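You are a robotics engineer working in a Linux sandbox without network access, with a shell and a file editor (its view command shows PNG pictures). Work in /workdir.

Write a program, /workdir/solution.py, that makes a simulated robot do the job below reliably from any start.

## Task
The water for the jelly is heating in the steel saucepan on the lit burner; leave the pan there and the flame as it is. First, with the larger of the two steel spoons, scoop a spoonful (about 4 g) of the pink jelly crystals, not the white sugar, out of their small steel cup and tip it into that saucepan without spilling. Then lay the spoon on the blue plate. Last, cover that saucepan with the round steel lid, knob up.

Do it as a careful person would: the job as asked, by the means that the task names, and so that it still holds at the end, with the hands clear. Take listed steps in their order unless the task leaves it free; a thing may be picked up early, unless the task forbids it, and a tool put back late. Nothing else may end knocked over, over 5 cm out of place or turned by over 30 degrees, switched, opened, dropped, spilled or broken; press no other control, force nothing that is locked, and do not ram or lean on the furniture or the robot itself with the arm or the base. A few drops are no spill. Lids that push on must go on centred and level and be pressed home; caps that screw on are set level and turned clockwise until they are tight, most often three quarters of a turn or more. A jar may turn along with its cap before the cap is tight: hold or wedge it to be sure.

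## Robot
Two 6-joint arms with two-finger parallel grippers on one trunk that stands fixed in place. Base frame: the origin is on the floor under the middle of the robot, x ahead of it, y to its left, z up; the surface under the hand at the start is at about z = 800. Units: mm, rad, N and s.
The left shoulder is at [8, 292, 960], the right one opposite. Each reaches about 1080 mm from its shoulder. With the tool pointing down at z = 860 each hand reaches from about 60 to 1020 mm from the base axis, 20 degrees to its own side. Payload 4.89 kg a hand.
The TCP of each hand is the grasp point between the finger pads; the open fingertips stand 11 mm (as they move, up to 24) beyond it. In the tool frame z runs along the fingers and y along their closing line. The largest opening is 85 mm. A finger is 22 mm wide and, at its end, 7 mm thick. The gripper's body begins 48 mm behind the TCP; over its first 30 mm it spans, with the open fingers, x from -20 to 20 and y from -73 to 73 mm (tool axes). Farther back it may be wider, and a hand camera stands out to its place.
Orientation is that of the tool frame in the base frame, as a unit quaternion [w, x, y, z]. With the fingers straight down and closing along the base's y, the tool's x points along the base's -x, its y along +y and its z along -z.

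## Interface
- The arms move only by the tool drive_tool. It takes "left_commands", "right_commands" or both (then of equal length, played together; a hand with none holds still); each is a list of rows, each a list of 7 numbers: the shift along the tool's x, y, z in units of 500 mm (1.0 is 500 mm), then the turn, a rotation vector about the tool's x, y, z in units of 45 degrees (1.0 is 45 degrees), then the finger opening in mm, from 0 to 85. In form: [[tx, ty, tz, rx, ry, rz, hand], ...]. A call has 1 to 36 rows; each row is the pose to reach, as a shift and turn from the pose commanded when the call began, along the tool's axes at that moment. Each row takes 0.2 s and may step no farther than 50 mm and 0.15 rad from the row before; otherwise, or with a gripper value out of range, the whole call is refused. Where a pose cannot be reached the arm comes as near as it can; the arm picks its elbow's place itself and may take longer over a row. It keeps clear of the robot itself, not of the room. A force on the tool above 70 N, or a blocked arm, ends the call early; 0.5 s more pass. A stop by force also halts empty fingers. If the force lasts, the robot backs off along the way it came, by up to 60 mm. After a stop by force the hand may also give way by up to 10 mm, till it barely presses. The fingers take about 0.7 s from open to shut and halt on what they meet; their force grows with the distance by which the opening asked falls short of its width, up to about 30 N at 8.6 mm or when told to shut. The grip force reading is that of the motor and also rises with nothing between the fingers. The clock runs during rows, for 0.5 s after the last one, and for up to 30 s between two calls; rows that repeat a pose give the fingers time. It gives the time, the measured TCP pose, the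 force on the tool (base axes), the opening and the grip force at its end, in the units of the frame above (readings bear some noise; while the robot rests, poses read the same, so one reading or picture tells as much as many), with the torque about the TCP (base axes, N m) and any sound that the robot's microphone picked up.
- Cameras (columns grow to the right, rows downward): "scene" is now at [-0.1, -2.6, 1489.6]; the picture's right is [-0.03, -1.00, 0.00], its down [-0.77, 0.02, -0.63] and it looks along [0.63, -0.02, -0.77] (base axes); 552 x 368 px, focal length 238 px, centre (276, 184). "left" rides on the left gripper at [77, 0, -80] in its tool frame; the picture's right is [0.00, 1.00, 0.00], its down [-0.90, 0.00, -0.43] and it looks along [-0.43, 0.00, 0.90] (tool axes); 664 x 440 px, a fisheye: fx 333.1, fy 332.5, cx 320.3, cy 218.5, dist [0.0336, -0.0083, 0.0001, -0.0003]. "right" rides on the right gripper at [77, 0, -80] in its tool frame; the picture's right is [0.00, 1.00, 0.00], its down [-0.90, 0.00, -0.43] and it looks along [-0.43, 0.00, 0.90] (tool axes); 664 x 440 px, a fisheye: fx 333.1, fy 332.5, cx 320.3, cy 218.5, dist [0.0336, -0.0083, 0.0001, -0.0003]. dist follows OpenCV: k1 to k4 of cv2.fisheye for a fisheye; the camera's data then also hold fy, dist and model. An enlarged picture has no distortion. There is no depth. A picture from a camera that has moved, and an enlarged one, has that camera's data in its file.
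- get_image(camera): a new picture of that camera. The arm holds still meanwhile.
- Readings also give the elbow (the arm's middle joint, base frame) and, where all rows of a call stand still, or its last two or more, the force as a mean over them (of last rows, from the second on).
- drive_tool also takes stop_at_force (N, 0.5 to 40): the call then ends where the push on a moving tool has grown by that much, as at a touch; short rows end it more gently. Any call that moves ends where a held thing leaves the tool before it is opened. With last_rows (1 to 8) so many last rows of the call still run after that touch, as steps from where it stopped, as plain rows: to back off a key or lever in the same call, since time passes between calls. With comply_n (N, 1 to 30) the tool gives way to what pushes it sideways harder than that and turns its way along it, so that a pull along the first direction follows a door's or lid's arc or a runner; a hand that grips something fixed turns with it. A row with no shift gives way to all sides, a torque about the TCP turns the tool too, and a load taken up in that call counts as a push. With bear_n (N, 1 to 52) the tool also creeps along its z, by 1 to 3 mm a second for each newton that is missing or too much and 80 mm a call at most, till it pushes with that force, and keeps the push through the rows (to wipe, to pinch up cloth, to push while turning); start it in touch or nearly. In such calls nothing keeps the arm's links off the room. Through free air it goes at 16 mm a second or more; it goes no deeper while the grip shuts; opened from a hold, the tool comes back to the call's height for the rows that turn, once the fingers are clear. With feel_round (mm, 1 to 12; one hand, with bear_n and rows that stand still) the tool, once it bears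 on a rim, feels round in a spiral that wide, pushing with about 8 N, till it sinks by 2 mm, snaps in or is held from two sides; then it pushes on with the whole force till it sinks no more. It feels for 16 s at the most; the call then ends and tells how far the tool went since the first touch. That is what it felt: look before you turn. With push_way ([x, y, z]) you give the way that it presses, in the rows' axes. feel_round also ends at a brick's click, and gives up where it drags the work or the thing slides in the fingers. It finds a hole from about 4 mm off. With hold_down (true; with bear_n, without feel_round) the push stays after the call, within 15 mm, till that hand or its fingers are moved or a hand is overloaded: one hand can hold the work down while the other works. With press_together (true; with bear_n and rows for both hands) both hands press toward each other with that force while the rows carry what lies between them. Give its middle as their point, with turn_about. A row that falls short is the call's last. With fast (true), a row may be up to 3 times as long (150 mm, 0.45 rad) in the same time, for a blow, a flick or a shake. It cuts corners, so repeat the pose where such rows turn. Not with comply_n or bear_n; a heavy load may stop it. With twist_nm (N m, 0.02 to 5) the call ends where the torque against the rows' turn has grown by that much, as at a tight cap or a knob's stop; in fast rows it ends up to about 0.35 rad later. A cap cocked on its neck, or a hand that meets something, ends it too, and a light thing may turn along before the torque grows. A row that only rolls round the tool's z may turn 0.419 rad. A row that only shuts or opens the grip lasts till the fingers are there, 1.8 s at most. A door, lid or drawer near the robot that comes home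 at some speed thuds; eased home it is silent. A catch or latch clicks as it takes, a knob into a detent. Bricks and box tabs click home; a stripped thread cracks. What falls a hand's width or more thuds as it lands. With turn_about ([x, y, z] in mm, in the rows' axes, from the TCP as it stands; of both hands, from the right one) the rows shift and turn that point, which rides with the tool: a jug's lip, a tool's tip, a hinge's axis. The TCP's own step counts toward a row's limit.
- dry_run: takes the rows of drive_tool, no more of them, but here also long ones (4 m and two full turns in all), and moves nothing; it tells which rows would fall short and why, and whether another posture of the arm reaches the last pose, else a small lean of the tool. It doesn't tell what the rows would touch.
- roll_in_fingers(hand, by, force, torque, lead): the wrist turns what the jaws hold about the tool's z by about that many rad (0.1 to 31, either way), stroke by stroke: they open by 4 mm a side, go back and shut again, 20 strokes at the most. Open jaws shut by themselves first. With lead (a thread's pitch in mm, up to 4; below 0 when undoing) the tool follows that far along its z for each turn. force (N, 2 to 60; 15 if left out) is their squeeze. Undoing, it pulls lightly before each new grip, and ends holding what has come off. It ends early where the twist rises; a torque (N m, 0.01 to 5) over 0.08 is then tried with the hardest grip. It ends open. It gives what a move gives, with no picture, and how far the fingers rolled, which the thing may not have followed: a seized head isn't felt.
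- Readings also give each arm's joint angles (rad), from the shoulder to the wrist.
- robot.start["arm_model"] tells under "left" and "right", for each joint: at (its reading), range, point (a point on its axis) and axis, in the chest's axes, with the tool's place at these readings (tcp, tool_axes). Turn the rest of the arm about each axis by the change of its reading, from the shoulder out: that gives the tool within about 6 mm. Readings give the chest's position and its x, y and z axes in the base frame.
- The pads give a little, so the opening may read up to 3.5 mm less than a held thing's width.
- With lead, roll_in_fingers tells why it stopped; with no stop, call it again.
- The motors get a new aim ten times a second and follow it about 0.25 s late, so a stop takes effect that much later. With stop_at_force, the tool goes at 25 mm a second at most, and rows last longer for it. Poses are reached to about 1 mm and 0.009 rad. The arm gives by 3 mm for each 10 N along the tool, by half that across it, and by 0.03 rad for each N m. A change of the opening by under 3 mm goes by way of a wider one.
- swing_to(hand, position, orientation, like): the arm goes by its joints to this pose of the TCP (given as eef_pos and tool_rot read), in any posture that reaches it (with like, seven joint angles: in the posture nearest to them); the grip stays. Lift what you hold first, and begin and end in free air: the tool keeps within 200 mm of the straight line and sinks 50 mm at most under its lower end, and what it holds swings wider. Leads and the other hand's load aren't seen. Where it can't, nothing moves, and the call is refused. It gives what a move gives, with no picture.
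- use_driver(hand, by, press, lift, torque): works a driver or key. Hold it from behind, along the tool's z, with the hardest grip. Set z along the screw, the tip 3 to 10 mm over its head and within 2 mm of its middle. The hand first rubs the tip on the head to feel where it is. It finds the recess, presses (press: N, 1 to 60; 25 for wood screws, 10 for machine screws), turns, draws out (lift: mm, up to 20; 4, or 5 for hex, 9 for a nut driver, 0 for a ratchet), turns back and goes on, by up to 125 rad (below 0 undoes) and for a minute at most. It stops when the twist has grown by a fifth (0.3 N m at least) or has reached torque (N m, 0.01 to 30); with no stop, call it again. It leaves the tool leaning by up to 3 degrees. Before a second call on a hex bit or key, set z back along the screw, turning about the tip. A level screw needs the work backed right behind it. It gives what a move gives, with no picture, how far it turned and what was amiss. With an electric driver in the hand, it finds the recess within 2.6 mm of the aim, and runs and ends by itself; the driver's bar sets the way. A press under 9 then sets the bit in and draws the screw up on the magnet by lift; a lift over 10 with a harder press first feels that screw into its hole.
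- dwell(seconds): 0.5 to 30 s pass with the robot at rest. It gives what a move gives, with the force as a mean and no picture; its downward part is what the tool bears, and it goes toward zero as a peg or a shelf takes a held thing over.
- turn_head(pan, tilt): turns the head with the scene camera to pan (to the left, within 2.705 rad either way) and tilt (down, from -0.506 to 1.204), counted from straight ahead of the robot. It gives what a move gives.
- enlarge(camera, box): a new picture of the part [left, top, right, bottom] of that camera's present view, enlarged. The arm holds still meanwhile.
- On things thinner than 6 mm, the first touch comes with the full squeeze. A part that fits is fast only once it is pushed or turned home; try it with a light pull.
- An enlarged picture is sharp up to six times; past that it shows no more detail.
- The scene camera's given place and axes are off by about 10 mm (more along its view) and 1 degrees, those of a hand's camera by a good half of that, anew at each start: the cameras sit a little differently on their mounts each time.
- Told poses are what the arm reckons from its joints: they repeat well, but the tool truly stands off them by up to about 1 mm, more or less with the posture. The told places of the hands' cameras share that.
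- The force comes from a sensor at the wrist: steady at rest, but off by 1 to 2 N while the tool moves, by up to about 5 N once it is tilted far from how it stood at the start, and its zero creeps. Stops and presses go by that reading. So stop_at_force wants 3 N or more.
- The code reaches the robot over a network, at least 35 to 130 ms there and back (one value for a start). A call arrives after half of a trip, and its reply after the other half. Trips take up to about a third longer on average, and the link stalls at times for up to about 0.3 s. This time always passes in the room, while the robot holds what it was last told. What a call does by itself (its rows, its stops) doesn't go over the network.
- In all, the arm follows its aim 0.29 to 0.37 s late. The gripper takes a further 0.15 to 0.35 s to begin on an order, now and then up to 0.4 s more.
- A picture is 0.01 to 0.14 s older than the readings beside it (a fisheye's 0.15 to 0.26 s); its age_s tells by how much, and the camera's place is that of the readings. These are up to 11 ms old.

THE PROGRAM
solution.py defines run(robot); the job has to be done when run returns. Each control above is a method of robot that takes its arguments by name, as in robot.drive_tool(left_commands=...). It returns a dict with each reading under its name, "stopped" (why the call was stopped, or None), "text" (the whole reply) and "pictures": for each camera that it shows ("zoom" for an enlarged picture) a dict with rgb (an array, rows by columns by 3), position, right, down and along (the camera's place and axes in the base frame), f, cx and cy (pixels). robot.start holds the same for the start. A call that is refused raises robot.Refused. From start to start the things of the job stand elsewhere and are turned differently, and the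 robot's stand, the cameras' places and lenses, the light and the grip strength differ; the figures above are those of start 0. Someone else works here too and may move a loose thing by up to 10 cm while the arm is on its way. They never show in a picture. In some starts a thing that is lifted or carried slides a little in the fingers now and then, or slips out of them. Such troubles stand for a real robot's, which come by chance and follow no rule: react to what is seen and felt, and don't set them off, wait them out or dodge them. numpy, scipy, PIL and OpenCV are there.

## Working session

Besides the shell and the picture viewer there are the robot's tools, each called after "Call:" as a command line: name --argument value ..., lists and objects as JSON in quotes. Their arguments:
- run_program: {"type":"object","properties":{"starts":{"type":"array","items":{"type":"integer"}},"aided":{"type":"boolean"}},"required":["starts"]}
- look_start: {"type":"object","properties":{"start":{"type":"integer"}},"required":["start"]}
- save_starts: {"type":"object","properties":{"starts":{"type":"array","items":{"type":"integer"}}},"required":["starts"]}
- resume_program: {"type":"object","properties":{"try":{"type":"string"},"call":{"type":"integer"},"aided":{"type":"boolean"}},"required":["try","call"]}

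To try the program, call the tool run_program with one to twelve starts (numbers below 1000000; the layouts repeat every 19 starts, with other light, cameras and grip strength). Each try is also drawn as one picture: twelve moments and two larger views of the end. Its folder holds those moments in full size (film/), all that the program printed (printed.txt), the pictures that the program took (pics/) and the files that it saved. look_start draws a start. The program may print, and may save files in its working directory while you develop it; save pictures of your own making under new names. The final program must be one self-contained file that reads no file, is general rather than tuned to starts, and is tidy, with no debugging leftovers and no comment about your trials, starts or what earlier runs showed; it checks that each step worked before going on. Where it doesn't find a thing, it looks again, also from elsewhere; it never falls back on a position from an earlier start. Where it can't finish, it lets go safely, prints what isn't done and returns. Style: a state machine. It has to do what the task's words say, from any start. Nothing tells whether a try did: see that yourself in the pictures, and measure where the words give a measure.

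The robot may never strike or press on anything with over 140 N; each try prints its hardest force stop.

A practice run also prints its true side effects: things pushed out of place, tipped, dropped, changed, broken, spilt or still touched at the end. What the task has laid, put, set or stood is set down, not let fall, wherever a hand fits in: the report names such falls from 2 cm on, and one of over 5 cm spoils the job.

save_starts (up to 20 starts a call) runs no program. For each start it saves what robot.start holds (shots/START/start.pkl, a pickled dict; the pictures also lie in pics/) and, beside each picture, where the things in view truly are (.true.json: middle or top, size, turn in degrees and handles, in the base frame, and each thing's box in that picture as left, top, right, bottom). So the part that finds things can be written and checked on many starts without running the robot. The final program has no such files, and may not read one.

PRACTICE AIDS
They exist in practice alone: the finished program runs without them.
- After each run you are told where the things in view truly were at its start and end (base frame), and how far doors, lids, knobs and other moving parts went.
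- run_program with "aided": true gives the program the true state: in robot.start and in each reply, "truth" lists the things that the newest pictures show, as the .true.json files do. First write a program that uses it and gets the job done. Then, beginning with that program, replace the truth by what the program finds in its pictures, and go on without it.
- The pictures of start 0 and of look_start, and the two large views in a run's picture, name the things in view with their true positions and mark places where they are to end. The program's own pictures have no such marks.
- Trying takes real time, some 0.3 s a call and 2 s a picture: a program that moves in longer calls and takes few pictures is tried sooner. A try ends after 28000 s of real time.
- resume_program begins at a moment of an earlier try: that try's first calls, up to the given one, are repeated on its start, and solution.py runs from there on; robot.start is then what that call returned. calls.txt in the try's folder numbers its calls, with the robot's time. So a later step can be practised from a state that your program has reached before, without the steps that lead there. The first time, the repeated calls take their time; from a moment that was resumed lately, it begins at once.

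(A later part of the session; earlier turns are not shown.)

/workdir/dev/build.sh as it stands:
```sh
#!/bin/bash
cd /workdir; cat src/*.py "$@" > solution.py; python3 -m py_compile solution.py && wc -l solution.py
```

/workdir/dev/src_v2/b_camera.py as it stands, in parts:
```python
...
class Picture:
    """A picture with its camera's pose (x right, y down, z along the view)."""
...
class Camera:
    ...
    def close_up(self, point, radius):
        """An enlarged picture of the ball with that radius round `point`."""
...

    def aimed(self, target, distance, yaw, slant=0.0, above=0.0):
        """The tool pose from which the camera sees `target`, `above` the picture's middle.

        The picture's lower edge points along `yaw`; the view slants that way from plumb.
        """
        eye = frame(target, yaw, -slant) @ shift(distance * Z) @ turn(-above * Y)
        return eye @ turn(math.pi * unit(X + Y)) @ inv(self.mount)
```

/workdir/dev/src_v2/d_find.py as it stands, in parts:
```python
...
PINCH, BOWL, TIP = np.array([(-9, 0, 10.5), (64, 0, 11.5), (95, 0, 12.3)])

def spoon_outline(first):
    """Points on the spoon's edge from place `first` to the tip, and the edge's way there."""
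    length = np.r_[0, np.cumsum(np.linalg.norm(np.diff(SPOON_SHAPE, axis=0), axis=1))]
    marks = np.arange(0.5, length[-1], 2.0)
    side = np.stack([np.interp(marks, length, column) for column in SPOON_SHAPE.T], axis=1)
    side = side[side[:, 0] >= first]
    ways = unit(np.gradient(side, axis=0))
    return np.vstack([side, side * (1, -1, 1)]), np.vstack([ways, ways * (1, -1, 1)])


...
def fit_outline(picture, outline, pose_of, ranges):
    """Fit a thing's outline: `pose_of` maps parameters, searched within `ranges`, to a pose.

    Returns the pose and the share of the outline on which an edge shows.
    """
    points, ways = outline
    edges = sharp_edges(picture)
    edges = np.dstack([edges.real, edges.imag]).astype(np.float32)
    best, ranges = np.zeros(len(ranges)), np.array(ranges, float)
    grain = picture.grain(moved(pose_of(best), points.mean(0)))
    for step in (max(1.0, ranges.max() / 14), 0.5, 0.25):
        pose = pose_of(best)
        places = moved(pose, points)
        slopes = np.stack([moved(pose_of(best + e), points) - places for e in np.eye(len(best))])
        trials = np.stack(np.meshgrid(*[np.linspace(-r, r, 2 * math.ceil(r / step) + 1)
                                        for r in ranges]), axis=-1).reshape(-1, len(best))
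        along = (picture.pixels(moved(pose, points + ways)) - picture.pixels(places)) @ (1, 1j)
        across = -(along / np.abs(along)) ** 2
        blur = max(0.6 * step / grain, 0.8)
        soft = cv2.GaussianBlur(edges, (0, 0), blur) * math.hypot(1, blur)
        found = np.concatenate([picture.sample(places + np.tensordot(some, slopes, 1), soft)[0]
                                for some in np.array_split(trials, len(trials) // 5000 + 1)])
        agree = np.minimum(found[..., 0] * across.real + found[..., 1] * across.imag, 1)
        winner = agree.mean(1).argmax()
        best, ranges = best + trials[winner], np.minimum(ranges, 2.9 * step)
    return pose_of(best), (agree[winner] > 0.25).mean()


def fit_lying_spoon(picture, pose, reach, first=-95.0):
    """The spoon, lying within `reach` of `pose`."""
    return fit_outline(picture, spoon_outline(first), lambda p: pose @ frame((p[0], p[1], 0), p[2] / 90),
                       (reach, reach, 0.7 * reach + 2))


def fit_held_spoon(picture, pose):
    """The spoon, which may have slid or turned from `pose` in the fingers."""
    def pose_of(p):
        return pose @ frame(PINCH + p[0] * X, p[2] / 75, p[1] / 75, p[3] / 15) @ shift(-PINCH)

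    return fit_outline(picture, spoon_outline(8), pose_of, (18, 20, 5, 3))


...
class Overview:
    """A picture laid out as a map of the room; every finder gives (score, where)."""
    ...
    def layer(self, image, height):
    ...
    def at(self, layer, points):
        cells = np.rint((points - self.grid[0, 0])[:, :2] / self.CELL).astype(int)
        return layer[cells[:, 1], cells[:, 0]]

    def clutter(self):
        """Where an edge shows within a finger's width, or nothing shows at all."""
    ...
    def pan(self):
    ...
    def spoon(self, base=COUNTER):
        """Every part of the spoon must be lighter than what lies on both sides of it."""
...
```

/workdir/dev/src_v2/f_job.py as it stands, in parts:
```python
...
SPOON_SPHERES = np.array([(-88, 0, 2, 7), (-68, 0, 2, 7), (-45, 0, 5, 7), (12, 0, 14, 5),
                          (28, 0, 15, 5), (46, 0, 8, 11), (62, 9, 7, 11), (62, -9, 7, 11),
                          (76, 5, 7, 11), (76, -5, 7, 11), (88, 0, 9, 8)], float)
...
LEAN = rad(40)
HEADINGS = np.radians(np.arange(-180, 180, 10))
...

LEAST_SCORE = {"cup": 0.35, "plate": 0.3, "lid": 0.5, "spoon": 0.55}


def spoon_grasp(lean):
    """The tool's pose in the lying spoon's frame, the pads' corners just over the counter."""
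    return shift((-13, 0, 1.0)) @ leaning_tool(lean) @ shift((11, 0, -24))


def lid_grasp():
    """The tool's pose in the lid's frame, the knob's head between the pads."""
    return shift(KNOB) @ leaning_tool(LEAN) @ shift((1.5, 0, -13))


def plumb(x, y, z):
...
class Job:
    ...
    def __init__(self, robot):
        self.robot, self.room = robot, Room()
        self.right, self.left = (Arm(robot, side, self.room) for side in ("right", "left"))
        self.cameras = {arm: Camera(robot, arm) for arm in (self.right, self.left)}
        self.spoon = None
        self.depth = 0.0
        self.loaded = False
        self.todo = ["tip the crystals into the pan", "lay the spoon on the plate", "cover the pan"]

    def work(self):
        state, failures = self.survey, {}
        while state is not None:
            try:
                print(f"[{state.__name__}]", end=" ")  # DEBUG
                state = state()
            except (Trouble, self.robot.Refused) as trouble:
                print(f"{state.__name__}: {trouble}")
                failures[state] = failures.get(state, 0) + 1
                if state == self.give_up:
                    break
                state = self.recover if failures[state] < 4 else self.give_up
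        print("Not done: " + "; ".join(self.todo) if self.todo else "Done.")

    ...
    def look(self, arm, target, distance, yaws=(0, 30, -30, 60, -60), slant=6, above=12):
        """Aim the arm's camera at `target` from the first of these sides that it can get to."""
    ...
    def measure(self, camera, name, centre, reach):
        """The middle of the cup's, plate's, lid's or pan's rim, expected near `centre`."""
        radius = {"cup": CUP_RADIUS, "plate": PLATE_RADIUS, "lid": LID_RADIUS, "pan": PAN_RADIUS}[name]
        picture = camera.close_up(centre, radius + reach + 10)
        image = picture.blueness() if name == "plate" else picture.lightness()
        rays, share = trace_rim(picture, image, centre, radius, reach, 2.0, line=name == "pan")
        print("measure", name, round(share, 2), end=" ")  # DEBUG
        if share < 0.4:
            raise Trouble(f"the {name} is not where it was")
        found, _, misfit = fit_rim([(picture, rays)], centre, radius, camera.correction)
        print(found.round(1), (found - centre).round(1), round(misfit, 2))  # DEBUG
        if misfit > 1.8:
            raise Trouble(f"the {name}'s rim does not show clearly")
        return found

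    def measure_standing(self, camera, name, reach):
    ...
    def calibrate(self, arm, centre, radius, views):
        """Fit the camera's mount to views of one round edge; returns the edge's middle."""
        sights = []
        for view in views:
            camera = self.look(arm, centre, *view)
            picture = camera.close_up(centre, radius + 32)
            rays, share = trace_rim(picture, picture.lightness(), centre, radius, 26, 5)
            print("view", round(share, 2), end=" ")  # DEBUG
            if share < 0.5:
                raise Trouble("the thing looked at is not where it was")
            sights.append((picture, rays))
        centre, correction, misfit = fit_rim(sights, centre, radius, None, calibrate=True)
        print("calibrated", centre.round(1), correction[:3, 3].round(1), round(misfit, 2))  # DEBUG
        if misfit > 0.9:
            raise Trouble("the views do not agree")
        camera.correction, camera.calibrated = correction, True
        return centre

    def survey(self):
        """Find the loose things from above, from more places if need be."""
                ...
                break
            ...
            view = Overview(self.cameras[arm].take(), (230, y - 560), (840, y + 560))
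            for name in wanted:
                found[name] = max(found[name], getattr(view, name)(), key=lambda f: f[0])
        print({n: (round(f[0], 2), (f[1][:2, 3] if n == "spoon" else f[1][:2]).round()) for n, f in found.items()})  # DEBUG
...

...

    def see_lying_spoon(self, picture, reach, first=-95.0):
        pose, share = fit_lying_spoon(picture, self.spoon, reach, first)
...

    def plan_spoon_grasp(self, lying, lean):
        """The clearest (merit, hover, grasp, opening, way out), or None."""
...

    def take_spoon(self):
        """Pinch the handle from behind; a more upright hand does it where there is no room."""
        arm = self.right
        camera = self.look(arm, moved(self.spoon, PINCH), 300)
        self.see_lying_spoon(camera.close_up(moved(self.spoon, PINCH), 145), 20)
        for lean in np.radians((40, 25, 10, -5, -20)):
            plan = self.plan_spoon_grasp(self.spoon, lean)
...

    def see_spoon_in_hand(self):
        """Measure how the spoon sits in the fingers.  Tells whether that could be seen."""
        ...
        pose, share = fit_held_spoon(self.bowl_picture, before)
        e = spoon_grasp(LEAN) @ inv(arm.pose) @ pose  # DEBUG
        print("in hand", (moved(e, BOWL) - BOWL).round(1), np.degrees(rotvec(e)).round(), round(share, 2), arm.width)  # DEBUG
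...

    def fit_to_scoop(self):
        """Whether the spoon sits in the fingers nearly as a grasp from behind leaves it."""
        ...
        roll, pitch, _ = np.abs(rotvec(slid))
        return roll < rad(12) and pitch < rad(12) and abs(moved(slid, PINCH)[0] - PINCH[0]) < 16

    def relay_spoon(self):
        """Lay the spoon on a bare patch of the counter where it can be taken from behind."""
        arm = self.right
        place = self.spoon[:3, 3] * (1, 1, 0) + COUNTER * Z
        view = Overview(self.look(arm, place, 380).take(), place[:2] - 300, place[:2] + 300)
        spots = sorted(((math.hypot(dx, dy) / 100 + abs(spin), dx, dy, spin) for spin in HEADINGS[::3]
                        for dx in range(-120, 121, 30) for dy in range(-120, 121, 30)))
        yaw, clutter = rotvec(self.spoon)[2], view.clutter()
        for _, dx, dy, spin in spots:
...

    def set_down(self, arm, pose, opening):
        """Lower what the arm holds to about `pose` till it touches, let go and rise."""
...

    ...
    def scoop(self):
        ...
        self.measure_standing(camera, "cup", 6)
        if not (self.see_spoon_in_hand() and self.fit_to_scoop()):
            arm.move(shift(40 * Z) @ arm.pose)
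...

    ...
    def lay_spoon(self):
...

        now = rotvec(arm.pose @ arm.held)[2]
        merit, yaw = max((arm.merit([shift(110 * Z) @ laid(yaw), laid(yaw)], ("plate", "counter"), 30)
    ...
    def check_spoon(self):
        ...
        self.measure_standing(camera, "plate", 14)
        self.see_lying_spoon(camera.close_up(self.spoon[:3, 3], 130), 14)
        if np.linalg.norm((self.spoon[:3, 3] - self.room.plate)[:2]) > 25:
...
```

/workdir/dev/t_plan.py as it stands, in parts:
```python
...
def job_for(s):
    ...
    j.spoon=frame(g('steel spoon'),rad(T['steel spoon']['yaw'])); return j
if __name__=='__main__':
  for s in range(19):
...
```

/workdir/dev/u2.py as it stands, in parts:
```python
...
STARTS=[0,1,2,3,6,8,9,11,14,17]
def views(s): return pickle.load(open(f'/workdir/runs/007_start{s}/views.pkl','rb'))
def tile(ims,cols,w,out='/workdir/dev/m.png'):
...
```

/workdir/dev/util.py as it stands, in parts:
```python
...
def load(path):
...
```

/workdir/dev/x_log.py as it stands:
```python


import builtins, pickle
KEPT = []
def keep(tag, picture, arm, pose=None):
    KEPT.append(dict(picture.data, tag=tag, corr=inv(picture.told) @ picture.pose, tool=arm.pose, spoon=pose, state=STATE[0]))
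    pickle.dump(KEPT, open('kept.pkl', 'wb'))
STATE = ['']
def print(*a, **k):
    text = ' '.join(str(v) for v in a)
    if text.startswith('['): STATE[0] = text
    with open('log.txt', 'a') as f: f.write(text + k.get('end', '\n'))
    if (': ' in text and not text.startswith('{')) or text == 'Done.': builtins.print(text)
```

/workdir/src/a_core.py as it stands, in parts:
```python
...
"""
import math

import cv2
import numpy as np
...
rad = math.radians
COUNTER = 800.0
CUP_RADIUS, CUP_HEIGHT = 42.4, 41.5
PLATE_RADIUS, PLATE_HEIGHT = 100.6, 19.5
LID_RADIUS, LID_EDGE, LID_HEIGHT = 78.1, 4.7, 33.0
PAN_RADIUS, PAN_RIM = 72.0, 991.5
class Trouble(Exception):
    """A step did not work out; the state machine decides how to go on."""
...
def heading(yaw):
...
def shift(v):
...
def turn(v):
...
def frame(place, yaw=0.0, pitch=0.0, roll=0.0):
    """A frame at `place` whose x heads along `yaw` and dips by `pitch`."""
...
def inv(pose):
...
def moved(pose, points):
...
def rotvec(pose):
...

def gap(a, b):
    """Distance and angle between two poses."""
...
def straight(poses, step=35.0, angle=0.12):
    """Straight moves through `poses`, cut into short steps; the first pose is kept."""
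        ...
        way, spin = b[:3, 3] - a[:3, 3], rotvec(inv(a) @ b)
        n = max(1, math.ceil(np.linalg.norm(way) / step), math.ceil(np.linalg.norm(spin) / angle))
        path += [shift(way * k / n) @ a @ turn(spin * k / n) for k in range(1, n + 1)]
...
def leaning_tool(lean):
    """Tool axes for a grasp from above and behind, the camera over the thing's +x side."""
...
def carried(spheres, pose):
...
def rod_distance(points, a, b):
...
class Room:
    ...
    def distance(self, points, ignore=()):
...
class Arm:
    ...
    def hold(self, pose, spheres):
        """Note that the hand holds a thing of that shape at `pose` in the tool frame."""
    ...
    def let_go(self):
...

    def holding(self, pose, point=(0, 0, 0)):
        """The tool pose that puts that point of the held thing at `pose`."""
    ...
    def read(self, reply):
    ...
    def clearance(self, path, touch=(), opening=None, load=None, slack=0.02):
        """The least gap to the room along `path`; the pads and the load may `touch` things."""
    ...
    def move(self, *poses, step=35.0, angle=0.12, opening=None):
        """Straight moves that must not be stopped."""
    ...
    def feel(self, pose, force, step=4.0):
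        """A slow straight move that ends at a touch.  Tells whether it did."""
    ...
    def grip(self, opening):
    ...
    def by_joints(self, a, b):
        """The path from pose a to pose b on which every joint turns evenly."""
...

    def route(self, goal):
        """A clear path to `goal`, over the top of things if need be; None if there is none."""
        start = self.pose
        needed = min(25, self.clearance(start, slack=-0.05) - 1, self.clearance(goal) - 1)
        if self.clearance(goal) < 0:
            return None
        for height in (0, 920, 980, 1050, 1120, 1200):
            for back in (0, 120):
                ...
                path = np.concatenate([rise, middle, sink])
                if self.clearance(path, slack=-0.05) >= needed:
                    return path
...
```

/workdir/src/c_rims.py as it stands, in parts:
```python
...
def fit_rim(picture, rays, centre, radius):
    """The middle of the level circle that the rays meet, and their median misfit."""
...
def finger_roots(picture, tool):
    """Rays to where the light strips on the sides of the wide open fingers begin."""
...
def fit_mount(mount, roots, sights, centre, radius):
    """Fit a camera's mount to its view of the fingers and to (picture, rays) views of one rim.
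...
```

```bash
cd /workdir && grep -h -E "^\[|in hand|gripped" runs/010_start22/log.txt | cut -c1-170 | head -24; for s in 20 21 25 32; do echo == $s; grep -h -E "in hand|gripped|set down|lid down|: " runs/011_start$s/log.txt | grep -v survey | cut -c1-150; done
```

```text
[survey] {'cup': (0.83, array([472.,  98.])), 'plate': (0.75, array([ 420., -256.])), 'lid': (0.84, array([472., 420.])), 'spoon': (0.85, array([496., -30.]))}
[find_pan] pan 0.67 [812.    0.  991.5]
[resume] [calibrate_right] view 1.0 view 1.0 view 1.0 view 1.0 calibrated [465.3  96.4 841.5] [ 0.1  2.3 -1.3] 0.13
[take_spoon] spoon [489.9 -32.5 800. ] 15.9 0.96
gripped 40.0 8.4 [-1.7  0.  -0.8]
in hand [-0.5 -2.2 -0.2] 0.69 8.4
[scoop] measure cup 0.92 [464.3  95.8 841.5] [-1.  -0.6  0. ] 0.24
in hand [-10.4  12.7   1. ] 0.86 7.2
[weigh] [scoop] measure cup 0.87 [464.6  96.5 841.5] [ 0.1 -0.4  0. ] 0.2
in hand [-13.7   5.4   0. ] 0.73 6.0
[recover] [survey] {'cup': (0.53, array([472.,  92.])), 'plate': (0.73, array([ 424., -260.])), 'lid': (0.84, array([472., 416.])), 'spoon': (0.61, array([456., -26.]))}
[resume] [take_spoon] spoon [443.8 -33.3 800. ] -97.2 0.43
[recover] [survey] {'cup': (0.55, array([472.,  92.])), 'plate': (0.73, array([ 428., -258.])), 'lid': (0.84, array([474., 416.])), 'spoon': (0.61, array([456., -26.]))}
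[resume] [take_spoon] spoon [439.5 -26.4 800. ] -104.6 0.42
[recover] [survey] {'cup': (0.56, array([474.,  92.])), 'plate': (0.73, array([ 426., -258.])), 'lid': (0.85, array([474., 416.])), 'spoon': (0.59, array([456., -30.]))}
[resume] [take_spoon] spoon [437.6 -29.  800. ] -104.6 0.43
[recover] [survey] {'cup': (0.58, array([472.,  92.])), 'plate': (0.72, array([ 424., -260.])), 'lid': (0.84, array([472., 416.])), 'spoon': (0.6, array([456., -30.]))}
[resume] [take_spoon] spoon [439.8 -23.3 800. ] -104.6 0.42
[give_up] Not done: a; b; c
== 20
gripped 40.0 8.4 [-0.6  1.4 -0.1]
in hand [-1.7 -1.5  2.2] [-11.  -2.  -1.] 0.83 8.4
in hand [-0.9 -2.2 -1.2] [-11.   1.  -2.] 0.83 8.4
[weigh] in hand [-1.1 -1.9  0.2] [-12.   0.  -2.] 0.84 8.4
in hand [-1.8 -2.6 -0.5] [-15.   1.  -2.] 0.85 8.4
in hand [-2.1 -2.2  0.9] [-16.  -0.  -2.] 0.83 8.4
in hand [-1.4 -3.2 -1. ] [-18.   1.  -3.] 0.93 8.4
set down True [-0.3  0.   0.3] [-0.9  1.   0.8]
gripped -50.0 0.0 [-1.4 -0.2 -0.8]
take_lid: the fingers missed the knob
gripped -29.999999999999996 31.2 [-2.6 -0.5 -0.5]
lid in hand [-0.2 -0.2  0. ] [ 0.   0.6 -0. ] 1.0 31.2
lid in hand [-1.5 -1.5  1.3] [ 0.  -0.5 -0. ] 0.69 30.8
lid down True [-0.8  0.6  3.9] [-1.4 -0.5 -0.5]
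== 21
gripped 40.0 0.0 [-2.9  3.3  1.6]
take_spoon: the fingers missed the spoon
gripped 40.0 8.2 [-3.   3.5  1.1]
in hand [ 0.1 -1.3  2.1] [ 8. -2. -1.] 0.8 8.2
in hand [-1.  -1.2  1. ] [ 9. -1. -1.] 0.81 8.2
[weigh] in hand [-0.5 -1.4  2.2] [ 7. -2. -1.] 0.78 8.2
in hand [-1.  -1.3  1.9] [ 5. -2. -1.] 0.82 8.2
in hand [-0.7 -1.2  1.4] [ 4. -1. -1.] 0.9 8.2
in hand [-0.8 -1.6  2.1] [ 8. -2. -1.] 0.9 8.2
set down True [ 0.5 -0.2  0.2] [ 3.4  1.8 -0.1]
gripped -59.99999999999999 31.4 [ 0.1 -0.7 -0.5]
lid in hand [ 0.2 -0.  -9.2] [-0.  0.  0.] 1.0 24.4
cover: left arm: what it held has slipped out
gripped -59.99999999999999 31.4 [-0.2  0.1 -0.6]
lid in hand [ 0.2  0.5 -0.8] [-0.  -0.3 -0. ] 0.99 31.4
lid in hand [-1.  -2.7 -2. ] [-0.  -0.3 -0. ] 0.8 30.7
lid down True [-0.4  0.4  0.5] [0.7 0.3 1.4]
== 25
gripped 40.0 8.4 [-0.6  0.3 -0.2]
in hand [-1.2  0.   1.8] [-1. -1. -0.] 0.9 8.4
in hand [-0.7  0.5  0.9] [-2. -1.  0.] 0.91 8.4
[weigh] in hand [0.6 1.3 2.4] [-5. -2.  1.] 0.85 8.4
in hand [-0.3  0.6  2.7] [ 1. -2.  0.] 0.76 8.4
in hand [0.3 1.  2.9] [-1. -2.  1.] 0.92 8.4
in hand [0.4 0.6 2. ] [ 0. -2.  0.] 0.93 8.4
set down True [0.4 0.  0.7] [-0.9  0.3 -0.3]
gripped -50.0 31.2 [ 4.1 -1.2 -0.2]
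lid in hand [-0.2  1.3 -0.3] [0.  0.3 0. ] 0.99 30.8
lid in hand [-0.2  2.5 -0.8] [ 0.  -0.6  0. ] 0.95 30.8
lid down True [-0.4  0.4 -2.4] [ 5.4 -1.2  1.1]
== 32
take_spoon: the spoon is not where it was
gripped 25.0 8.0 [ 0.7 -1.   1.1]
in hand [-6.5  1.2 21.7] [ 16. -17.   4.] 0.88 8.0
[relay_spoon] set down True [0.  0.3 0.8] [ 0.6 -0.9  2. ]
gripped 40.0 8.4 [ 0.8 -0.1  1.4]
in hand [-0.3 -1.1  2.1] [ 8. -2. -1.] 0.86 8.4
in hand [-0.3 -0.1  1.7] [ 8. -1.  0.] 0.85 8.4
[weigh] in hand [ 1.3 -0.7  2.6] [10. -2. -0.] 0.81 8.4
in hand [ 0.5 -0.4  2.8] [ 7. -2. -0.] 0.83 8.4
in hand [1.3 0.1 2.6] [ 5. -2.  0.] 0.86 8.4
in hand [ 1.  -0.8  3. ] [ 9. -2. -0.] 0.93 8.4
set down True [ 0.5 -0.2  0.8] [ 1.4 -2.   0.8]
gripped -59.99999999999999 30.8 [-1.4 -3.2 -1.2]
lid in hand [ 0.5  0.7 -0.8] [ 0.   0.3 -0. ] 0.99 30.8
lid in hand [ 0.5  0.5 -1. ] [ 0. -0.  0.] 0.97 30.8
lid down True [-0.6  0.2 -3.1] [-1.5 -2.1  1.6]
```

```bash
cd /workdir && sed -i 's/^CUP_RADIUS, CUP_HEIGHT = 42.4, 41.5/CUP_RADIUS, CUP_HEIGHT = 42.1, 41.5/; s/^LID_RADIUS, LID_EDGE, LID_HEIGHT = 78.1/LID_RADIUS, LID_EDGE, LID_HEIGHT = 78.5/' src/a_core.py && cd dev && cat > t_clut.py <<'EOF'
from t_roll import *
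CORR=pickle.load(open('corr2.pkl','rb')); ims=[]
for s in (0,1,2,3,9,14):
    v=views(s); p=Picture(v['survey_r'],np.eye(4)); o=Overview(p,(230,-720),(840,400)); px=v['truth']['steel saucepan']['centre'][0]+69
    im=o.layer(p.rgb,COUNTER)[0]; im=255*(im/255)**0.6; c=o.clutter(); im[c]=im[c]*0.7+(70,0,0)
    for x in (px-470,px-550): im[:,int((x-230)/2)]=(0,255,0)
    ims.append(np.rot90(im)[:,::-1]); print(s,px)
tile(ims,2,620)
EOF
python3 t_clut.py
```

```text
0 866.0
1 916.0
2 866.0
3 816.0
9 816.0
14 866.0
```

View /workdir/dev/m.png

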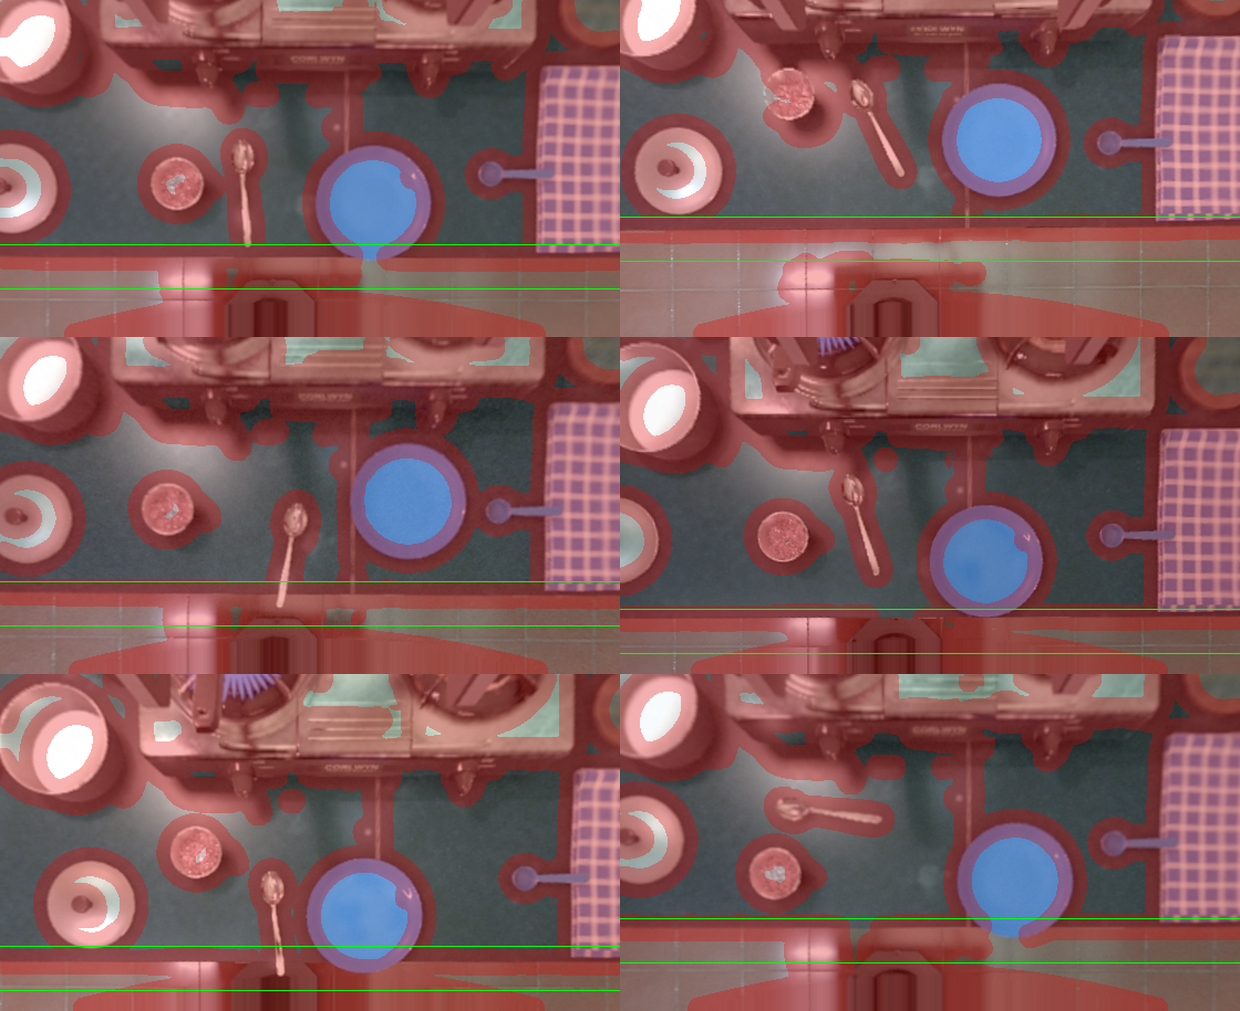

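```bash
cd /workdir && python3 - <<'EOF'
s=open('src/d_find.py').read()
a=s.index('def fit_lying_spoon'); b=s.index('def fit_held_spoon')
s=s[:a]+'''def fit_lying_spoon(picture, pose, reach, first=-95.0):
    """The spoon, lying within `reach` of `pose`.  If it lies askew, the pose it has upright."""
    def fit(near, ranges):
        return fit_outline(picture, spoon_outline(first),
                           lambda p: near @ frame((p[0], p[1], 0), p[2] / 90, 0, p[3] / 15), ranges)

    found, share = fit(fit(pose, (reach, reach, 0.7 * reach + 2, 0))[0], (2, 4, 3, 5))
    print("lying roll", np.degrees(rotvec(inv(pose) @ found)[0]).round(), end=" ")  # DEBUG
    offset = inv(pose) @ found
    return pose @ frame(offset[:3, 3], math.atan2(offset[1, 0], offset[0, 0])), share


'''+s[b:]
s=s.replace("best, ranges = best + trials[winner], np.minimum(ranges, 2.9 * step)","best, ranges = best + trials[winner], np.minimum(ranges, 2.9 * step)")
s=s.replace('''        cells = np.rint((points - self.grid[0, 0])[:, :2] / self.CELL).astype(int)
        return layer[cells[:, 1], cells[:, 0]]
''','''        cells = np.rint((points - self.grid[0, 0])[:, 1::-1] / self.CELL).astype(int)
        return layer[tuple(np.clip(cells, 0, np.array(layer.shape) - 1).T)]
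''')
open('src/d_find.py','w').write(s)

s=open('src/b_camera.py').read()
s=s.replace('''    def aimed(self''','''    def see_fingers(self):
        """Rays to the roots of the fingers, which must be wide open."""
        picture = self.close_up(moved(self.arm.pose, (11, 0, -12)), 72)
        return finger_roots(picture, self.arm.pose)

    def aimed(self''')
open('src/b_camera.py','w').write(s)

s=open('src/f_job.py').read()
a=s.index('def spoon_grasp'); b=s.index('def lid_grasp')
s=s[:a]+'''def spoon_grasp(lean=LEAN, along=0.0):
    """The tool's pose in the lying spoon's frame, the pads' corners just over the counter."""
    pads_end = (PINCH[0] + along + 7 * math.sin(lean), 0, 1 + 11 * abs(math.sin(lean)))
    return shift(pads_end) @ leaning_tool(lean) @ shift(-24 * Z)


'''+s[b:]
s=s.replace("spoon_grasp(LEAN)","spoon_grasp()")
s=s.replace("found, _, misfit = fit_rim([(picture, rays)], centre, radius, camera.correction)","found, misfit = fit_rim(picture, rays, centre, radius)")
s=s.replace('''        sights = []
        for view in views:
            camera = self.look(arm, centre, *view)
''','''        sights, arm.opening = [], 85.0
        for view in views:
            camera = self.look(arm, centre, *view)
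''')
s=s.replace("centre, correction, misfit = fit_rim(sights, centre, radius, None, calibrate=True)","centre, correction, misfit = fit_mount(camera.mount, camera.see_fingers(), sights, centre, radius)")
s=s.replace('''            for name in wanted:
                found[name] = max(''','''            if count == 0:
                self.overview = view
            for name in wanted:
                found[name] = max(''')
s=s.replace("        self.spoon = None\n","        self.overview = self.spoon = self.spot = None\n")
a=s.index('    def plan_spoon_grasp'); b=s.index('    def see_spoon_in_hand')
s=s[:a]+'''    def plan_pinch(self, lying, grasp, least=1.5):
        """The clearest way to that grasp of the lying spoon and back up, or None."""
        arm, down, best = self.right, lying @ grasp, None
        load = carried(SPOON_SPHERES, inv(grasp))
        if arm.clearance(down, ("counter",), 15, slack=0.04) < least:
            return None
        for back in (0, 25, 50):
            way_out = [lying @ shift(step) @ grasp
                       for step in ((0, 0, 0), (0, 0, 5), (-back, 0, 8), (-back, 0, 45))]
            leaving = arm.clearance(straight(way_out[1:], 12), ("counter",), 8, load)
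            for opening in (24, 15):
                coming = arm.clearance(straight([way_out[-1], down], 12), ("counter",), opening)
                merit = min(coming, 8) + min(leaving, 8) - 0.02 * back + 0.05 * opening
                if coming >= least and leaving >= min(least, 0) - 4 and (not best or merit > best.merit):
                    best = Pinch(merit, opening, way_out)
        return best

    def can_pinch(self, grasp):
        pinch = self.plan_pinch(self.spoon, grasp, 2.5)
        return pinch is not None and self.right.route(pinch.way_out[-1], pinch.opening) is not None

    def free_spots(self):
        """Bare patches of the counter where the spoon can be taken from behind, nearest first."""
        clutter, here = self.overview.clutter(), moved(self.spoon, SPOON_SPHERES[:, :3])
        for _, dx, dy, spin in sorted(
                (math.hypot(dx, dy) / 60 + abs(spin), dx, dy, spin) for spin in HEADINGS[::2]
                for dx in range(-150, 151, 25) for dy in range(-150, 151, 25)):
            spot = frame((*(self.spoon[:2, 3] + (dx, dy)), COUNTER), yaw_of(self.spoon) + spin)
            there = moved(spot, SPOON_SPHERES[:, :3])
            elsewhere = rod_distance(there, here[0], here[-1]) > 55
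            if (there[:, 0].min() > self.room.pan[0] - 480
                    and not (self.overview.at(clutter, there) & elsewhere).any()
                    and self.room.distance(there, ("counter",)).min() > 35
                    and self.right.merit([spot @ spoon_grasp()] * 2, ("counter",), 24, least=10) > 1
                    and self.plan_pinch(spot, spoon_grasp(), 10)):
                yield spot

    def plan_pickup(self):
        """The grasp to take the spoon with and, if it won't do for scooping, where to lay it."""
        if self.can_pinch(spoon_grasp()):
            return spoon_grasp(), None
        spots = list(itertools.islice(self.free_spots(), 12))
        for along, lean in itertools.product((0, 12, -14, -28), (25, 10, -5, 40, -20, -35)):
            grasp = spoon_grasp(rad(lean), along)
            if self.can_pinch(grasp):
                for spot in spots:
                    if self.plan_pinch(spot, grasp, 8):
                        return grasp, spot
        raise Trouble("no room to grasp the spoon")

    def take_spoon(self):
        """Pinch the handle exactly between the pads: a push from one side would roll it."""
        arm = self.right
        camera = self.look(arm, moved(self.spoon, PINCH), 300)
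        self.see_lying_spoon(camera.close_up(moved(self.spoon, PINCH), 145), 20)
        if rod_distance(self.room.cup, *moved(self.spoon, SPOON_SPHERES[[0, -1], :3])) < 100:
            self.measure_standing(camera, "cup", 20)
        grasp, self.spot = self.plan_pickup()
        pinch = self.plan_pinch(self.spoon, grasp)
        arm.travel(pinch.way_out[-1], opening=pinch.opening)
        for reach in (6, 3):
            self.see_lying_spoon(camera.close_up(moved(self.spoon, (35, 0, 10)), 85), reach, -25)
            down = self.spoon @ grasp
            print("aside", (inv(arm.pose) @ down)[1, 3].round(2))  # DEBUG
            if reach == 6:
                arm.move(down @ inv(pinch.way_out[0]) @ pinch.way_out[-1])
            if arm.feel(down, 6):
                print("touched", arm.pose[:3, 3] - down[:3, 3])  # DEBUG
                if gap(arm.pose, down)[0] > 4:
                    raise Trouble("something is in the fingers' way")
                arm.move(shift(Z) @ arm.pose)
        print("reached", (inv(arm.pose) @ down)[:3, 3].round(2))  # DEBUG
        arm.grip(0)
        print("gripped", np.degrees(rotvec(grasp @ turn(math.pi * X)))[1].round(), arm.width, arm.force)  # DEBUG
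        if not 4 < arm.width < 15:
            arm.grip(pinch.opening)
            raise Trouble("the fingers missed the spoon")
        arm.hold(inv(grasp), SPOON_SPHERES)
        arm.taken_at = down
        arm.move(*(down @ inv(pinch.way_out[0]) @ pose for pose in pinch.way_out[1:]), step=15)
        seen = self.see_spoon_in_hand()
        if self.spot is None and not (seen and self.fit_to_scoop(rad(7))):
            self.spot = self.spoon
        return self.resume if self.spot is None else self.relay_spoon

'''+s[b:]
s=s.replace('''        arm = self.right
        before = arm.pose @ arm.held
''','''        arm = self.right
        arm.check_hold()
        before = arm.pose @ arm.held
''')
s=s.replace("def fit_to_scoop(self):","def fit_to_scoop(self, most_roll):").replace("return roll < rad(12) and","return roll < most_roll and")
s=s.replace("self.see_spoon_in_hand() and self.fit_to_scoop()):","self.see_spoon_in_hand() and self.fit_to_scoop(rad(13))):")
a=s.index('    def relay_spoon'); b=s.index('    def set_down')
s=s[:a]+'''    def relay_spoon(self):
        """Lay the spoon down where it can be taken from behind."""
        spot = self.spoon if self.spot is None else self.spot
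        self.set_down(self.right, self.right.holding(spot), 24)
        self.spoon, self.spot = spot, None
        return self.take_spoon

'''+s[b:]
s=s.replace('''LEAST_SCORE =''','''Pinch = namedtuple("Pinch", "merit opening way_out")

LEAST_SCORE =''')
s=s.replace("now = rotvec(arm.pose @ arm.held)[2]","now = yaw_of(arm.pose @ arm.held)")
s=s.replace("failures[state] < 4","failures[state] < 6")
open('src/f_job.py','w').write(s)

s=open('src/a_core.py').read()
s=s.replace("import math\n\n","import itertools\nimport math\nfrom collections import namedtuple\n\n")
s=s.replace('''def gap(a, b):''','''def yaw_of(pose):
    return math.atan2(pose[1, 0], pose[0, 0])


def gap(a, b):''')
s=s.replace('''    def holding(self''','''    def check_hold(self):
        if self.width < 1:
            self.let_go()
            raise Trouble(f"{self.side} arm: the fingers are empty")

    def holding(self''')
s=s.replace('''    def route(self, goal):''','''    def route(self, goal, opening=None):''')
s=s.replace('''        needed = min(25, self.clearance(start, slack=-0.05) - 1, self.clearance(goal) - 1)
        if self.clearance(goal) < 0:
            return None
''','''        there = self.clearance(goal, opening=opening)
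        if there < 0:
            return None
        needed = min(26, there, self.clearance(start, opening=opening, slack=-0.05)) - 1
''')
s=s.replace("if self.clearance(path, slack=-0.05) >= needed:","if self.clearance(path, opening=opening, slack=-0.05) >= needed:")
open('src/a_core.py','w').write(s)
s=open('src/d_find.py').read()
s=s.replace("math.atan2(offset[1, 0], offset[0, 0])","yaw_of(offset)")
open('src/d_find.py','w').write(s)
EOF
cd dev && python3 - <<'EOF'
s=open('t_plan.py').read()
s=s[:s.index("if __name__")]+'''
def look_only(j,arm,target,distance):
    def travel(*goals,opening=None):
        for g in goals:
            if arm.route(g) is not None: arm.pose=g; return
        raise Trouble('look: no clear way')
    arm.travel=travel; j.look(arm,target,distance)
if __name__=='__main__':
  for s in range(19):
    j=job_for(s); a=j.right; a.pose=plumb(480,-160,1260); look_only(j,a,moved(j.spoon,PINCH),300)
    p=j.plan_pinch(j.spoon,spoon_grasp(),2.5)
    print(s,j.spoon[:2,3],round(np.degrees(yaw_of(j.spoon))),p and (round(p.merit,1),p.opening,np.linalg.norm((p.way_out[0]-p.way_out[-1])[:2,3]).round(),round(a.clearance(p.way_out[-1],opening=p.opening),1),a.route(p.way_out[-1],p.opening) is not None))
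'''
open('t_plan.py','w').write(s)
EOF
python3 t_plan.py
```

```text
0 [485. -45.] 3 (17.2, 24, np.float64(0.0), np.float64(47.3), True)
1 [601. -66.] 26 None
2 [ 440. -112.] -11 (17.2, 24, np.float64(0.0), np.float64(27.3), True)
3 [491. -31.] 15 (17.2, 24, np.float64(0.0), np.float64(47.3), True)
4 [557. -11.] -32 (17.2, 24, np.float64(0.0), np.float64(47.3), True)
5 [521. -64.] 14 (17.2, 24, np.float64(0.0), np.float64(47.3), True)
6 [636.  19.] -3 (16.2, 24, np.float64(50.0), np.float64(47.3), True)
7 [523.  26.] 159 (17.2, 24, np.float64(0.0), np.float64(34.6), True)
8 [428.  12.] 79 (17.2, 24, np.float64(0.0), np.float64(47.3), True)
9 [391. -94.] 5 None
10 [ 518. -132.] -16 (17.2, 24, np.float64(0.0), np.float64(47.3), True)
11 [449.  41.] 173 None
12 [551. -94.] 11 (17.2, 24, np.float64(0.0), np.float64(47.3), True)
13 [570.  35.] 151 None
14 [578.  25.] 84 (17.2, 24, np.float64(0.0), np.float64(39.7), True)
15 [ 553. -149.] 7 (17.2, 24, np.float64(0.0), np.float64(47.3), True)
16 [472.  10.] 7 (17.2, 24, np.float64(0.0), np.float64(47.3), True)
17 [548. -20.] 18 (17.2, 24, np.float64(0.0), np.float64(47.3), True)
18 [513. -18.] -7 (17.2, 24, np.float64(0.0), np.float64(47.3), True)
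```

```bash
cd /workdir/dev && cat > t_mc.py <<'EOF'
from t_plan import *
import builtins
def fake(j,s):
    for arm in (j.right,j.left):
        def follow(path,opening=None,arm=arm,**k):
            if opening is not None: arm.opening=opening
            arm.pose=path[-1]; arm.rows=getattr(arm,'rows',0)+len(path)
        arm.follow=follow
    class O:
        def clutter(self): return None
        def at(self,l,p): return np.zeros(len(p),bool)
    j.overview=O()
    if s in STARTS:
        o=Overview(Picture(views(s)['survey_r'],np.eye(4)),(230,-720),(840,400)); c=o.clutter()
        old=moved(j.spoon,SPOON_SPHERES[:,:3]); c&=rod_distance(o.grid+810*Z,old[0],old[-1])>55
        o.clutter=lambda: c; j.overview=o
def trial(s,rng,mover):
    j=job_for(s); fake(j,s); a=j.right; j.room.pan+=(*rng.normal(0,2,2),0)
    if mover:
        while True:
            d=rng.uniform(30,100)*heading(rng.uniform(0,6.3)); p=frame(j.spoon[:3,3]+d,yaw_of(j.spoon)+rng.uniform(-.5,.5))
            pts=carried(SPOON_SPHERES,p)
            if (j.room.distance(pts[:,:3],('counter',))-pts[:,3]).min()>8 and p[0,3]>j.room.pan[0]-440: j.spoon=p; break
    else: j.spoon=j.spoon@frame((*rng.normal(0,1,2),0),rng.normal(0,.01))
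    a.pose=plumb(480,-160,1260); stage='look'; note=''; start=(j.spoon[:2,3].round(),round(np.degrees(yaw_of(j.spoon))))
    try:
        for n in range(3):
            j.look(a,moved(j.spoon,PINCH),300); stage=f'plan{n}'
            t=time.time(); grasp,spot=j.plan_pickup(); p=j.plan_pinch(j.spoon,grasp); a.travel(p.way_out[-1],opening=p.opening)
            a.hold(inv(grasp),SPOON_SPHERES); a.opening=0; a.pose=p.way_out[-1]
            if spot is None: break
            stage='relay'; a.rows=0; a.travel(shift(45*Z)@a.holding(spot)); e=inv(j.spoon)@spot
            note+=f" relay(l{np.degrees(rotvec(grasp@turn(math.pi*X)))[1]:.0f} d{np.linalg.norm(e[:3,3]):.0f} a{np.degrees(yaw_of(e)):.0f} r{a.rows} {time.time()-t:.0f}s)"
            a.let_go(); a.opening=24; a.pose=shift(15*Z)@a.pose; j.spoon=spot@frame((*rng.normal(0,1.5,2),0),rng.normal(0,.015)); stage='look2'
        else: raise Trouble('loop')
        return True,note,start
    except Trouble as e: return False,f'FAIL {stage} {e}'+note,start
if __name__=='__main__':
    rng=np.random.default_rng(int(sys.argv[1])); n=ok=rel=0
    for s in range(19):
        for k in range(int(sys.argv[2])):
            good,note,start=trial(s,rng,k>0); n+=1; ok+=good; rel+=bool(note)
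            if not good or (note and len(sys.argv)>3): print(s,k,*start,note,flush=True)
    print(ok,n,rel)
EOF
time python3 t_mc.py 1 4 v
```

```text
0 3 [581. -67.] 16 FAIL plan0 no room to grasp the spoon
1 0 [601. -66.] 27 FAIL plan0 no room to grasp the spoon
1 3 [ 620. -141.] 8 FAIL plan0 no room to grasp the spoon
3 1 [536.  45.] 8 FAIL relay right arm: no clear way
5 3 [584. -99.] 25 FAIL plan0 no room to grasp the spoon
7 3 [565.  48.] -174 FAIL look2 loop relay(l5 d35 a-20 r4 0s) relay(l-25 d0 a0 r2 0s) relay(l-25 d0 a0 r2 0s)
9 0 [390. -94.] 5  relay(l-25 d50 a0 r3 0s)
9 1 [398. -59.] 0  relay(l-25 d25 a-0 r2 0s)
9 2 [420. -75.] 32 FAIL plan0 no room to grasp the spoon
9 3 [420. -81.] 32 FAIL plan0 no room to grasp the spoon
11 0 [449.  40.] 173  relay(l-25 d0 a-20 r4 0s)
11 1 [501.  61.] -179  relay(l5 d56 a-20 r4 0s)
11 3 [402.  42.] 174  relay(l-25 d25 a-20 r4 0s)
13 0 [569.  35.] 150  relay(l-25 d25 a-0 r2 0s)
13 1 [514. 104.] 176  relay(l-10 d0 a-40 r7 0s)
13 3 [591. -12.] 149  relay(l-10 d0 a-40 r7 0s)
16 3 [462. -37.] 34 FAIL plan0 no room to grasp the spoon
67 76 17
real	0m11.537s
user	0m11.299s
sys	0m0.451s
```

```bash
cd /workdir && python3 - <<'EOF'
s=open('src/a_core.py').read()
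a=s.index('        for height in (0, 920'); b=s.index('    def travel')
s=s[:a]+'''        for height, *backs in itertools.product((0, 920, 980, 1050, 1120, 1200), (0, 120), (0, 120)):
            a, b = (shift(max(0, height - pose[2, 3]) * Z - back * X) @ pose
                    for pose, back in zip((start, goal), backs))
            middle = self.by_joints(a, b)
            if middle is not None:
                path = np.concatenate([straight([start, a])[:-1], middle, straight([b, goal])[1:]])
                if self.clearance(path, opening=opening, slack=-0.05) >= needed:
                    return path
        return None

'''+s[b:]
s=s.replace("n = max(1, math.ceil(np.linalg.norm(way) / step), math.ceil(np.linalg.norm(spin) / angle))","n = math.ceil(max(np.linalg.norm(way) / step, np.linalg.norm(spin) / angle) - 1e-6)")
open('src/a_core.py','w').write(s)

s=open('src/d_find.py').read()
s=s.replace('''def spoon_outline(first):
    """Points on the spoon's edge from place `first` to the tip, and the edge's way there."""''','''def spoon_outline(first=-95.0, last=95.0):
    """Points on the spoon's edge between two places along it, and the edge's way there."""''')
s=s.replace("side = side[side[:, 0] >= first]","side = side[(side[:, 0] >= first) & (side[:, 0] <= last)]")
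a=s.index('def fit_lying_spoon'); b=s.index('def fit_held_spoon')
s=s[:a]+'''def fit_lying_spoon(picture, pose, reach, outline):
    """The spoon, lying within `reach` of `pose`.  If it lies askew, the pose it has upright."""
    def fit(near, ranges):
        return fit_outline(picture, outline,
                           lambda p: near @ frame((p[0], p[1], 0), p[2] / 90, 0, p[3] / 15), ranges)

    upright, share = fit(pose, (reach, reach, 0.7 * reach + 2, 0))
    askew, askew_share = fit(upright, (2, 4, 3, 5))
    offset = inv(upright) @ askew
    print("lying roll", np.degrees(rotvec(offset)[0]).round(), round(share, 2), round(askew_share, 2), end=" ")  # DEBUG
    if abs(rotvec(offset)[0]) > rad(7) and askew_share > share + 0.05:
        return upright @ frame(offset[:3, 3], yaw_of(offset)), askew_share
    return upright, share


'''+s[b:]
open('src/d_find.py','w').write(s)

s=open('src/f_job.py').read()
a=s.index('    def see_lying_spoon'); b=s.index('    def plan_pinch')
s=s[:a]+'''    def see_lying_spoon(self, reach, first=-95.0, last=95.0):
        """Measure where the spoon lies by the part of it between these two places."""
        middle = moved(self.spoon, ((first + last) / 2, 0, 8))
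        picture = self.cameras[self.right].close_up(middle, (last - first) / 2 + reach + 22)
        pose, share = fit_lying_spoon(picture, self.spoon, reach, spoon_outline(first, last))
        print("spoon", pose[:3, 3].round(1), np.degrees(rotvec(pose))[2].round(1), round(share, 2))  # DEBUG
        keep("lying", picture, self.right, pose)  # DEBUG
        if share < 0.68:
            raise Trouble("the spoon is not where it was")
        self.spoon = pose

'''+s[b:]
a=s.index('    def can_pinch'); b=s.index('    def take_spoon')
s=s[:a]+'''    def can_pinch(self, lying, grasp, least):
        pinch = self.plan_pinch(lying, grasp, least)
        return pinch is not None and self.right.route(pinch.way_out[-1], pinch.opening) is not None

    def free_spots(self):
        """Bare patches of the counter where the spoon can be taken from behind, nearest first."""
        clutter, here = self.overview.clutter(), moved(self.spoon, SPOON_SPHERES[:, :3])
        for _, dx, dy, spin in sorted(
                (math.hypot(dx, dy) / 60 + abs(spin), dx, dy, spin) for spin in HEADINGS[::2]
                for dx in range(-150, 151, 25) for dy in range(-150, 151, 25)):
            spot = frame((*(self.spoon[:2, 3] + (dx, dy)), COUNTER), yaw_of(self.spoon) + spin)
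            there = moved(spot, SPOON_SPHERES[:, :3])
            elsewhere = rod_distance(there, here[0], here[-1]) > 55
            if (there[:, 0].min() > self.room.pan[0] - 480
                    and not (self.overview.at(clutter, there) & elsewhere).any()
                    and self.room.distance(np.vstack([there, there + 45 * Z]), ("counter",)).min() > 35
                    and self.right.merit([spot @ spoon_grasp()], ("counter",), 24, least=10) > 1
                    and self.can_pinch(spot, spoon_grasp(), 10)):
                yield spot

    def plan_pickup(self):
        """The grasp to take the spoon with and, if it won't do for scooping, where to lay it."""
        if self.can_pinch(self.spoon, spoon_grasp(), 2.5):
            return spoon_grasp(), None
        spots = list(itertools.islice(self.free_spots(), 12))
        for along, spin, lean in itertools.product((0, 12, -14, -28), (0, math.pi),
                                                   (25, 10, -5, 40, -20, -35)):
            grasp = spoon_grasp(rad(lean), along) @ turn(spin * Z)
            if self.can_pinch(self.spoon, grasp, 2.5):
                for spot in spots:
                    if self.plan_pinch(spot, grasp, 8):
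                        return grasp, spot
        raise Trouble("no room to grasp the spoon")

'''+s[b:]
s=s.replace("self.see_lying_spoon(camera.close_up(moved(self.spoon, PINCH), 145), 20)","self.see_lying_spoon(20)")
s=s.replace("self.see_lying_spoon(camera.close_up(moved(self.spoon, (35, 0, 10)), 85), reach, -25)","self.see_lying_spoon(reach, *((-25, 95) if facing_bowl else (-95, 5)))")
s=s.replace('''        pinch = self.plan_pinch(self.spoon, grasp)
''','''        pinch, facing_bowl = self.plan_pinch(self.spoon, grasp), grasp[0, 0] > 0
''')
s=s.replace("        seen = self.see_spoon_in_hand()\n","        arm.check_hold()\n        seen = facing_bowl and self.see_spoon_in_hand()\n")
s=s.replace("self.see_lying_spoon(camera.close_up(self.spoon[:3, 3], 130), 14)","self.see_lying_spoon(14)")
s=s.replace("np.degrees(rotvec(grasp @ turn(math.pi * X)))[1].round()","np.degrees(math.asin(grasp[0, 2])).round(), facing_bowl")
open('src/f_job.py','w').write(s)
EOF
cd dev && sed -i "s/np.degrees(rotvec(grasp@turn(math.pi\*X)))\[1\]:.0f}/np.degrees(math.asin(grasp[0,2])):.0f}{'F'*int(grasp[0,0]<0)}/" t_mc.py && time python3 t_mc.py 1 4 v && time python3 t_mc.py 2 25
```

```text
0 3 [581. -67.] 16  relay(l25F d25 a-20 r4 0s)
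1 0 [600. -67.] 27  relay(l25F d0 a-20 r4 0s)
3 3 [489.   4.] 30  relay(l25F d0 a-20 r4 0s)
7 3 [565.  48.] -174  relay(l-5 d35 a-20 r4 0s)
9 0 [390. -94.] 5  relay(l25 d50 a0 r3 0s)
9 1 [398. -59.] 0  relay(l25 d25 a-0 r2 0s)
9 2 [420. -75.] 32  relay(l25F d25 a-20 r4 0s)
9 3 [420. -81.] 32  relay(l25F d25 a-20 r4 0s)
10 1 [ 465. -160.] 11  relay(l25F d0 a-20 r4 0s)
11 0 [450.  41.] 173  relay(l25 d0 a-20 r4 0s)
11 1 [506. 100.] -169  relay(l10 d0 a80 r13 0s)
11 3 [403.  86.] -180  relay(l25 d56 a-20 r4 0s)
13 0 [569.  36.] 151  relay(l25 d25 a-20 r4 0s)
13 1 [514.  84.] 179  relay(l10 d0 a-40 r7 0s)
13 2 [556. 109.] 163  relay(l-5 d35 a-20 r4 0s)
13 3 [597.  53.] 134  relay(l-5 d56 a0 r3 0s)
14 2 [613.  52.] 78  relay(l-20 d25 a0 r2 0s)
15 1 [ 569. -123.] 20  relay(l25F d0 a-20 r4 0s)
18 1 [563. -35.] 20  relay(l25F d35 a0 r2 0s)
76 76 19
0 20 [549.  14.] 30 FAIL plan0 no room to grasp the spoon
3 16 [469.  39.] -13 FAIL plan0 no room to grasp the spoon
7 21 [459.  91.] 179 FAIL plan0 no room to grasp the spoon
11 6 [532.  43.] -158 FAIL plan0 no room to grasp the spoon
13 2 [549. 113.] 173 FAIL plan0 no room to grasp the spoon
13 17 [584.  68.] 175 FAIL plan0 no room to grasp the spoon
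13 23 [584.  82.] 158 FAIL plan0 no room to grasp the spoon
13 24 [569. 122.] 174 FAIL plan0 no room to grasp the spoon
14 14 [640.  90.] 69 FAIL plan0 no room to grasp the spoon
466 475 124
real	0m13.533s
user	0m13.193s
sys	0m0.519s

real	1m24.968s
user	1m22.900s
sys	0m2.307s
```

```bash
cd /workdir && dev/build.sh dev/x_log.py && cat > dev/lg.sh <<'EOF'
#!/bin/bash
# usage: lg.sh RUN pattern
for d in /workdir/runs/$1*; do echo "== $(basename $d)"; grep -h -o -E "$2" $d/log.txt | tr -s ' ' | cut -c1-${3:-130} | paste -sd'|' ; done
EOF
chmod +x dev/lg.sh
```

```text
1345 solution.py
```

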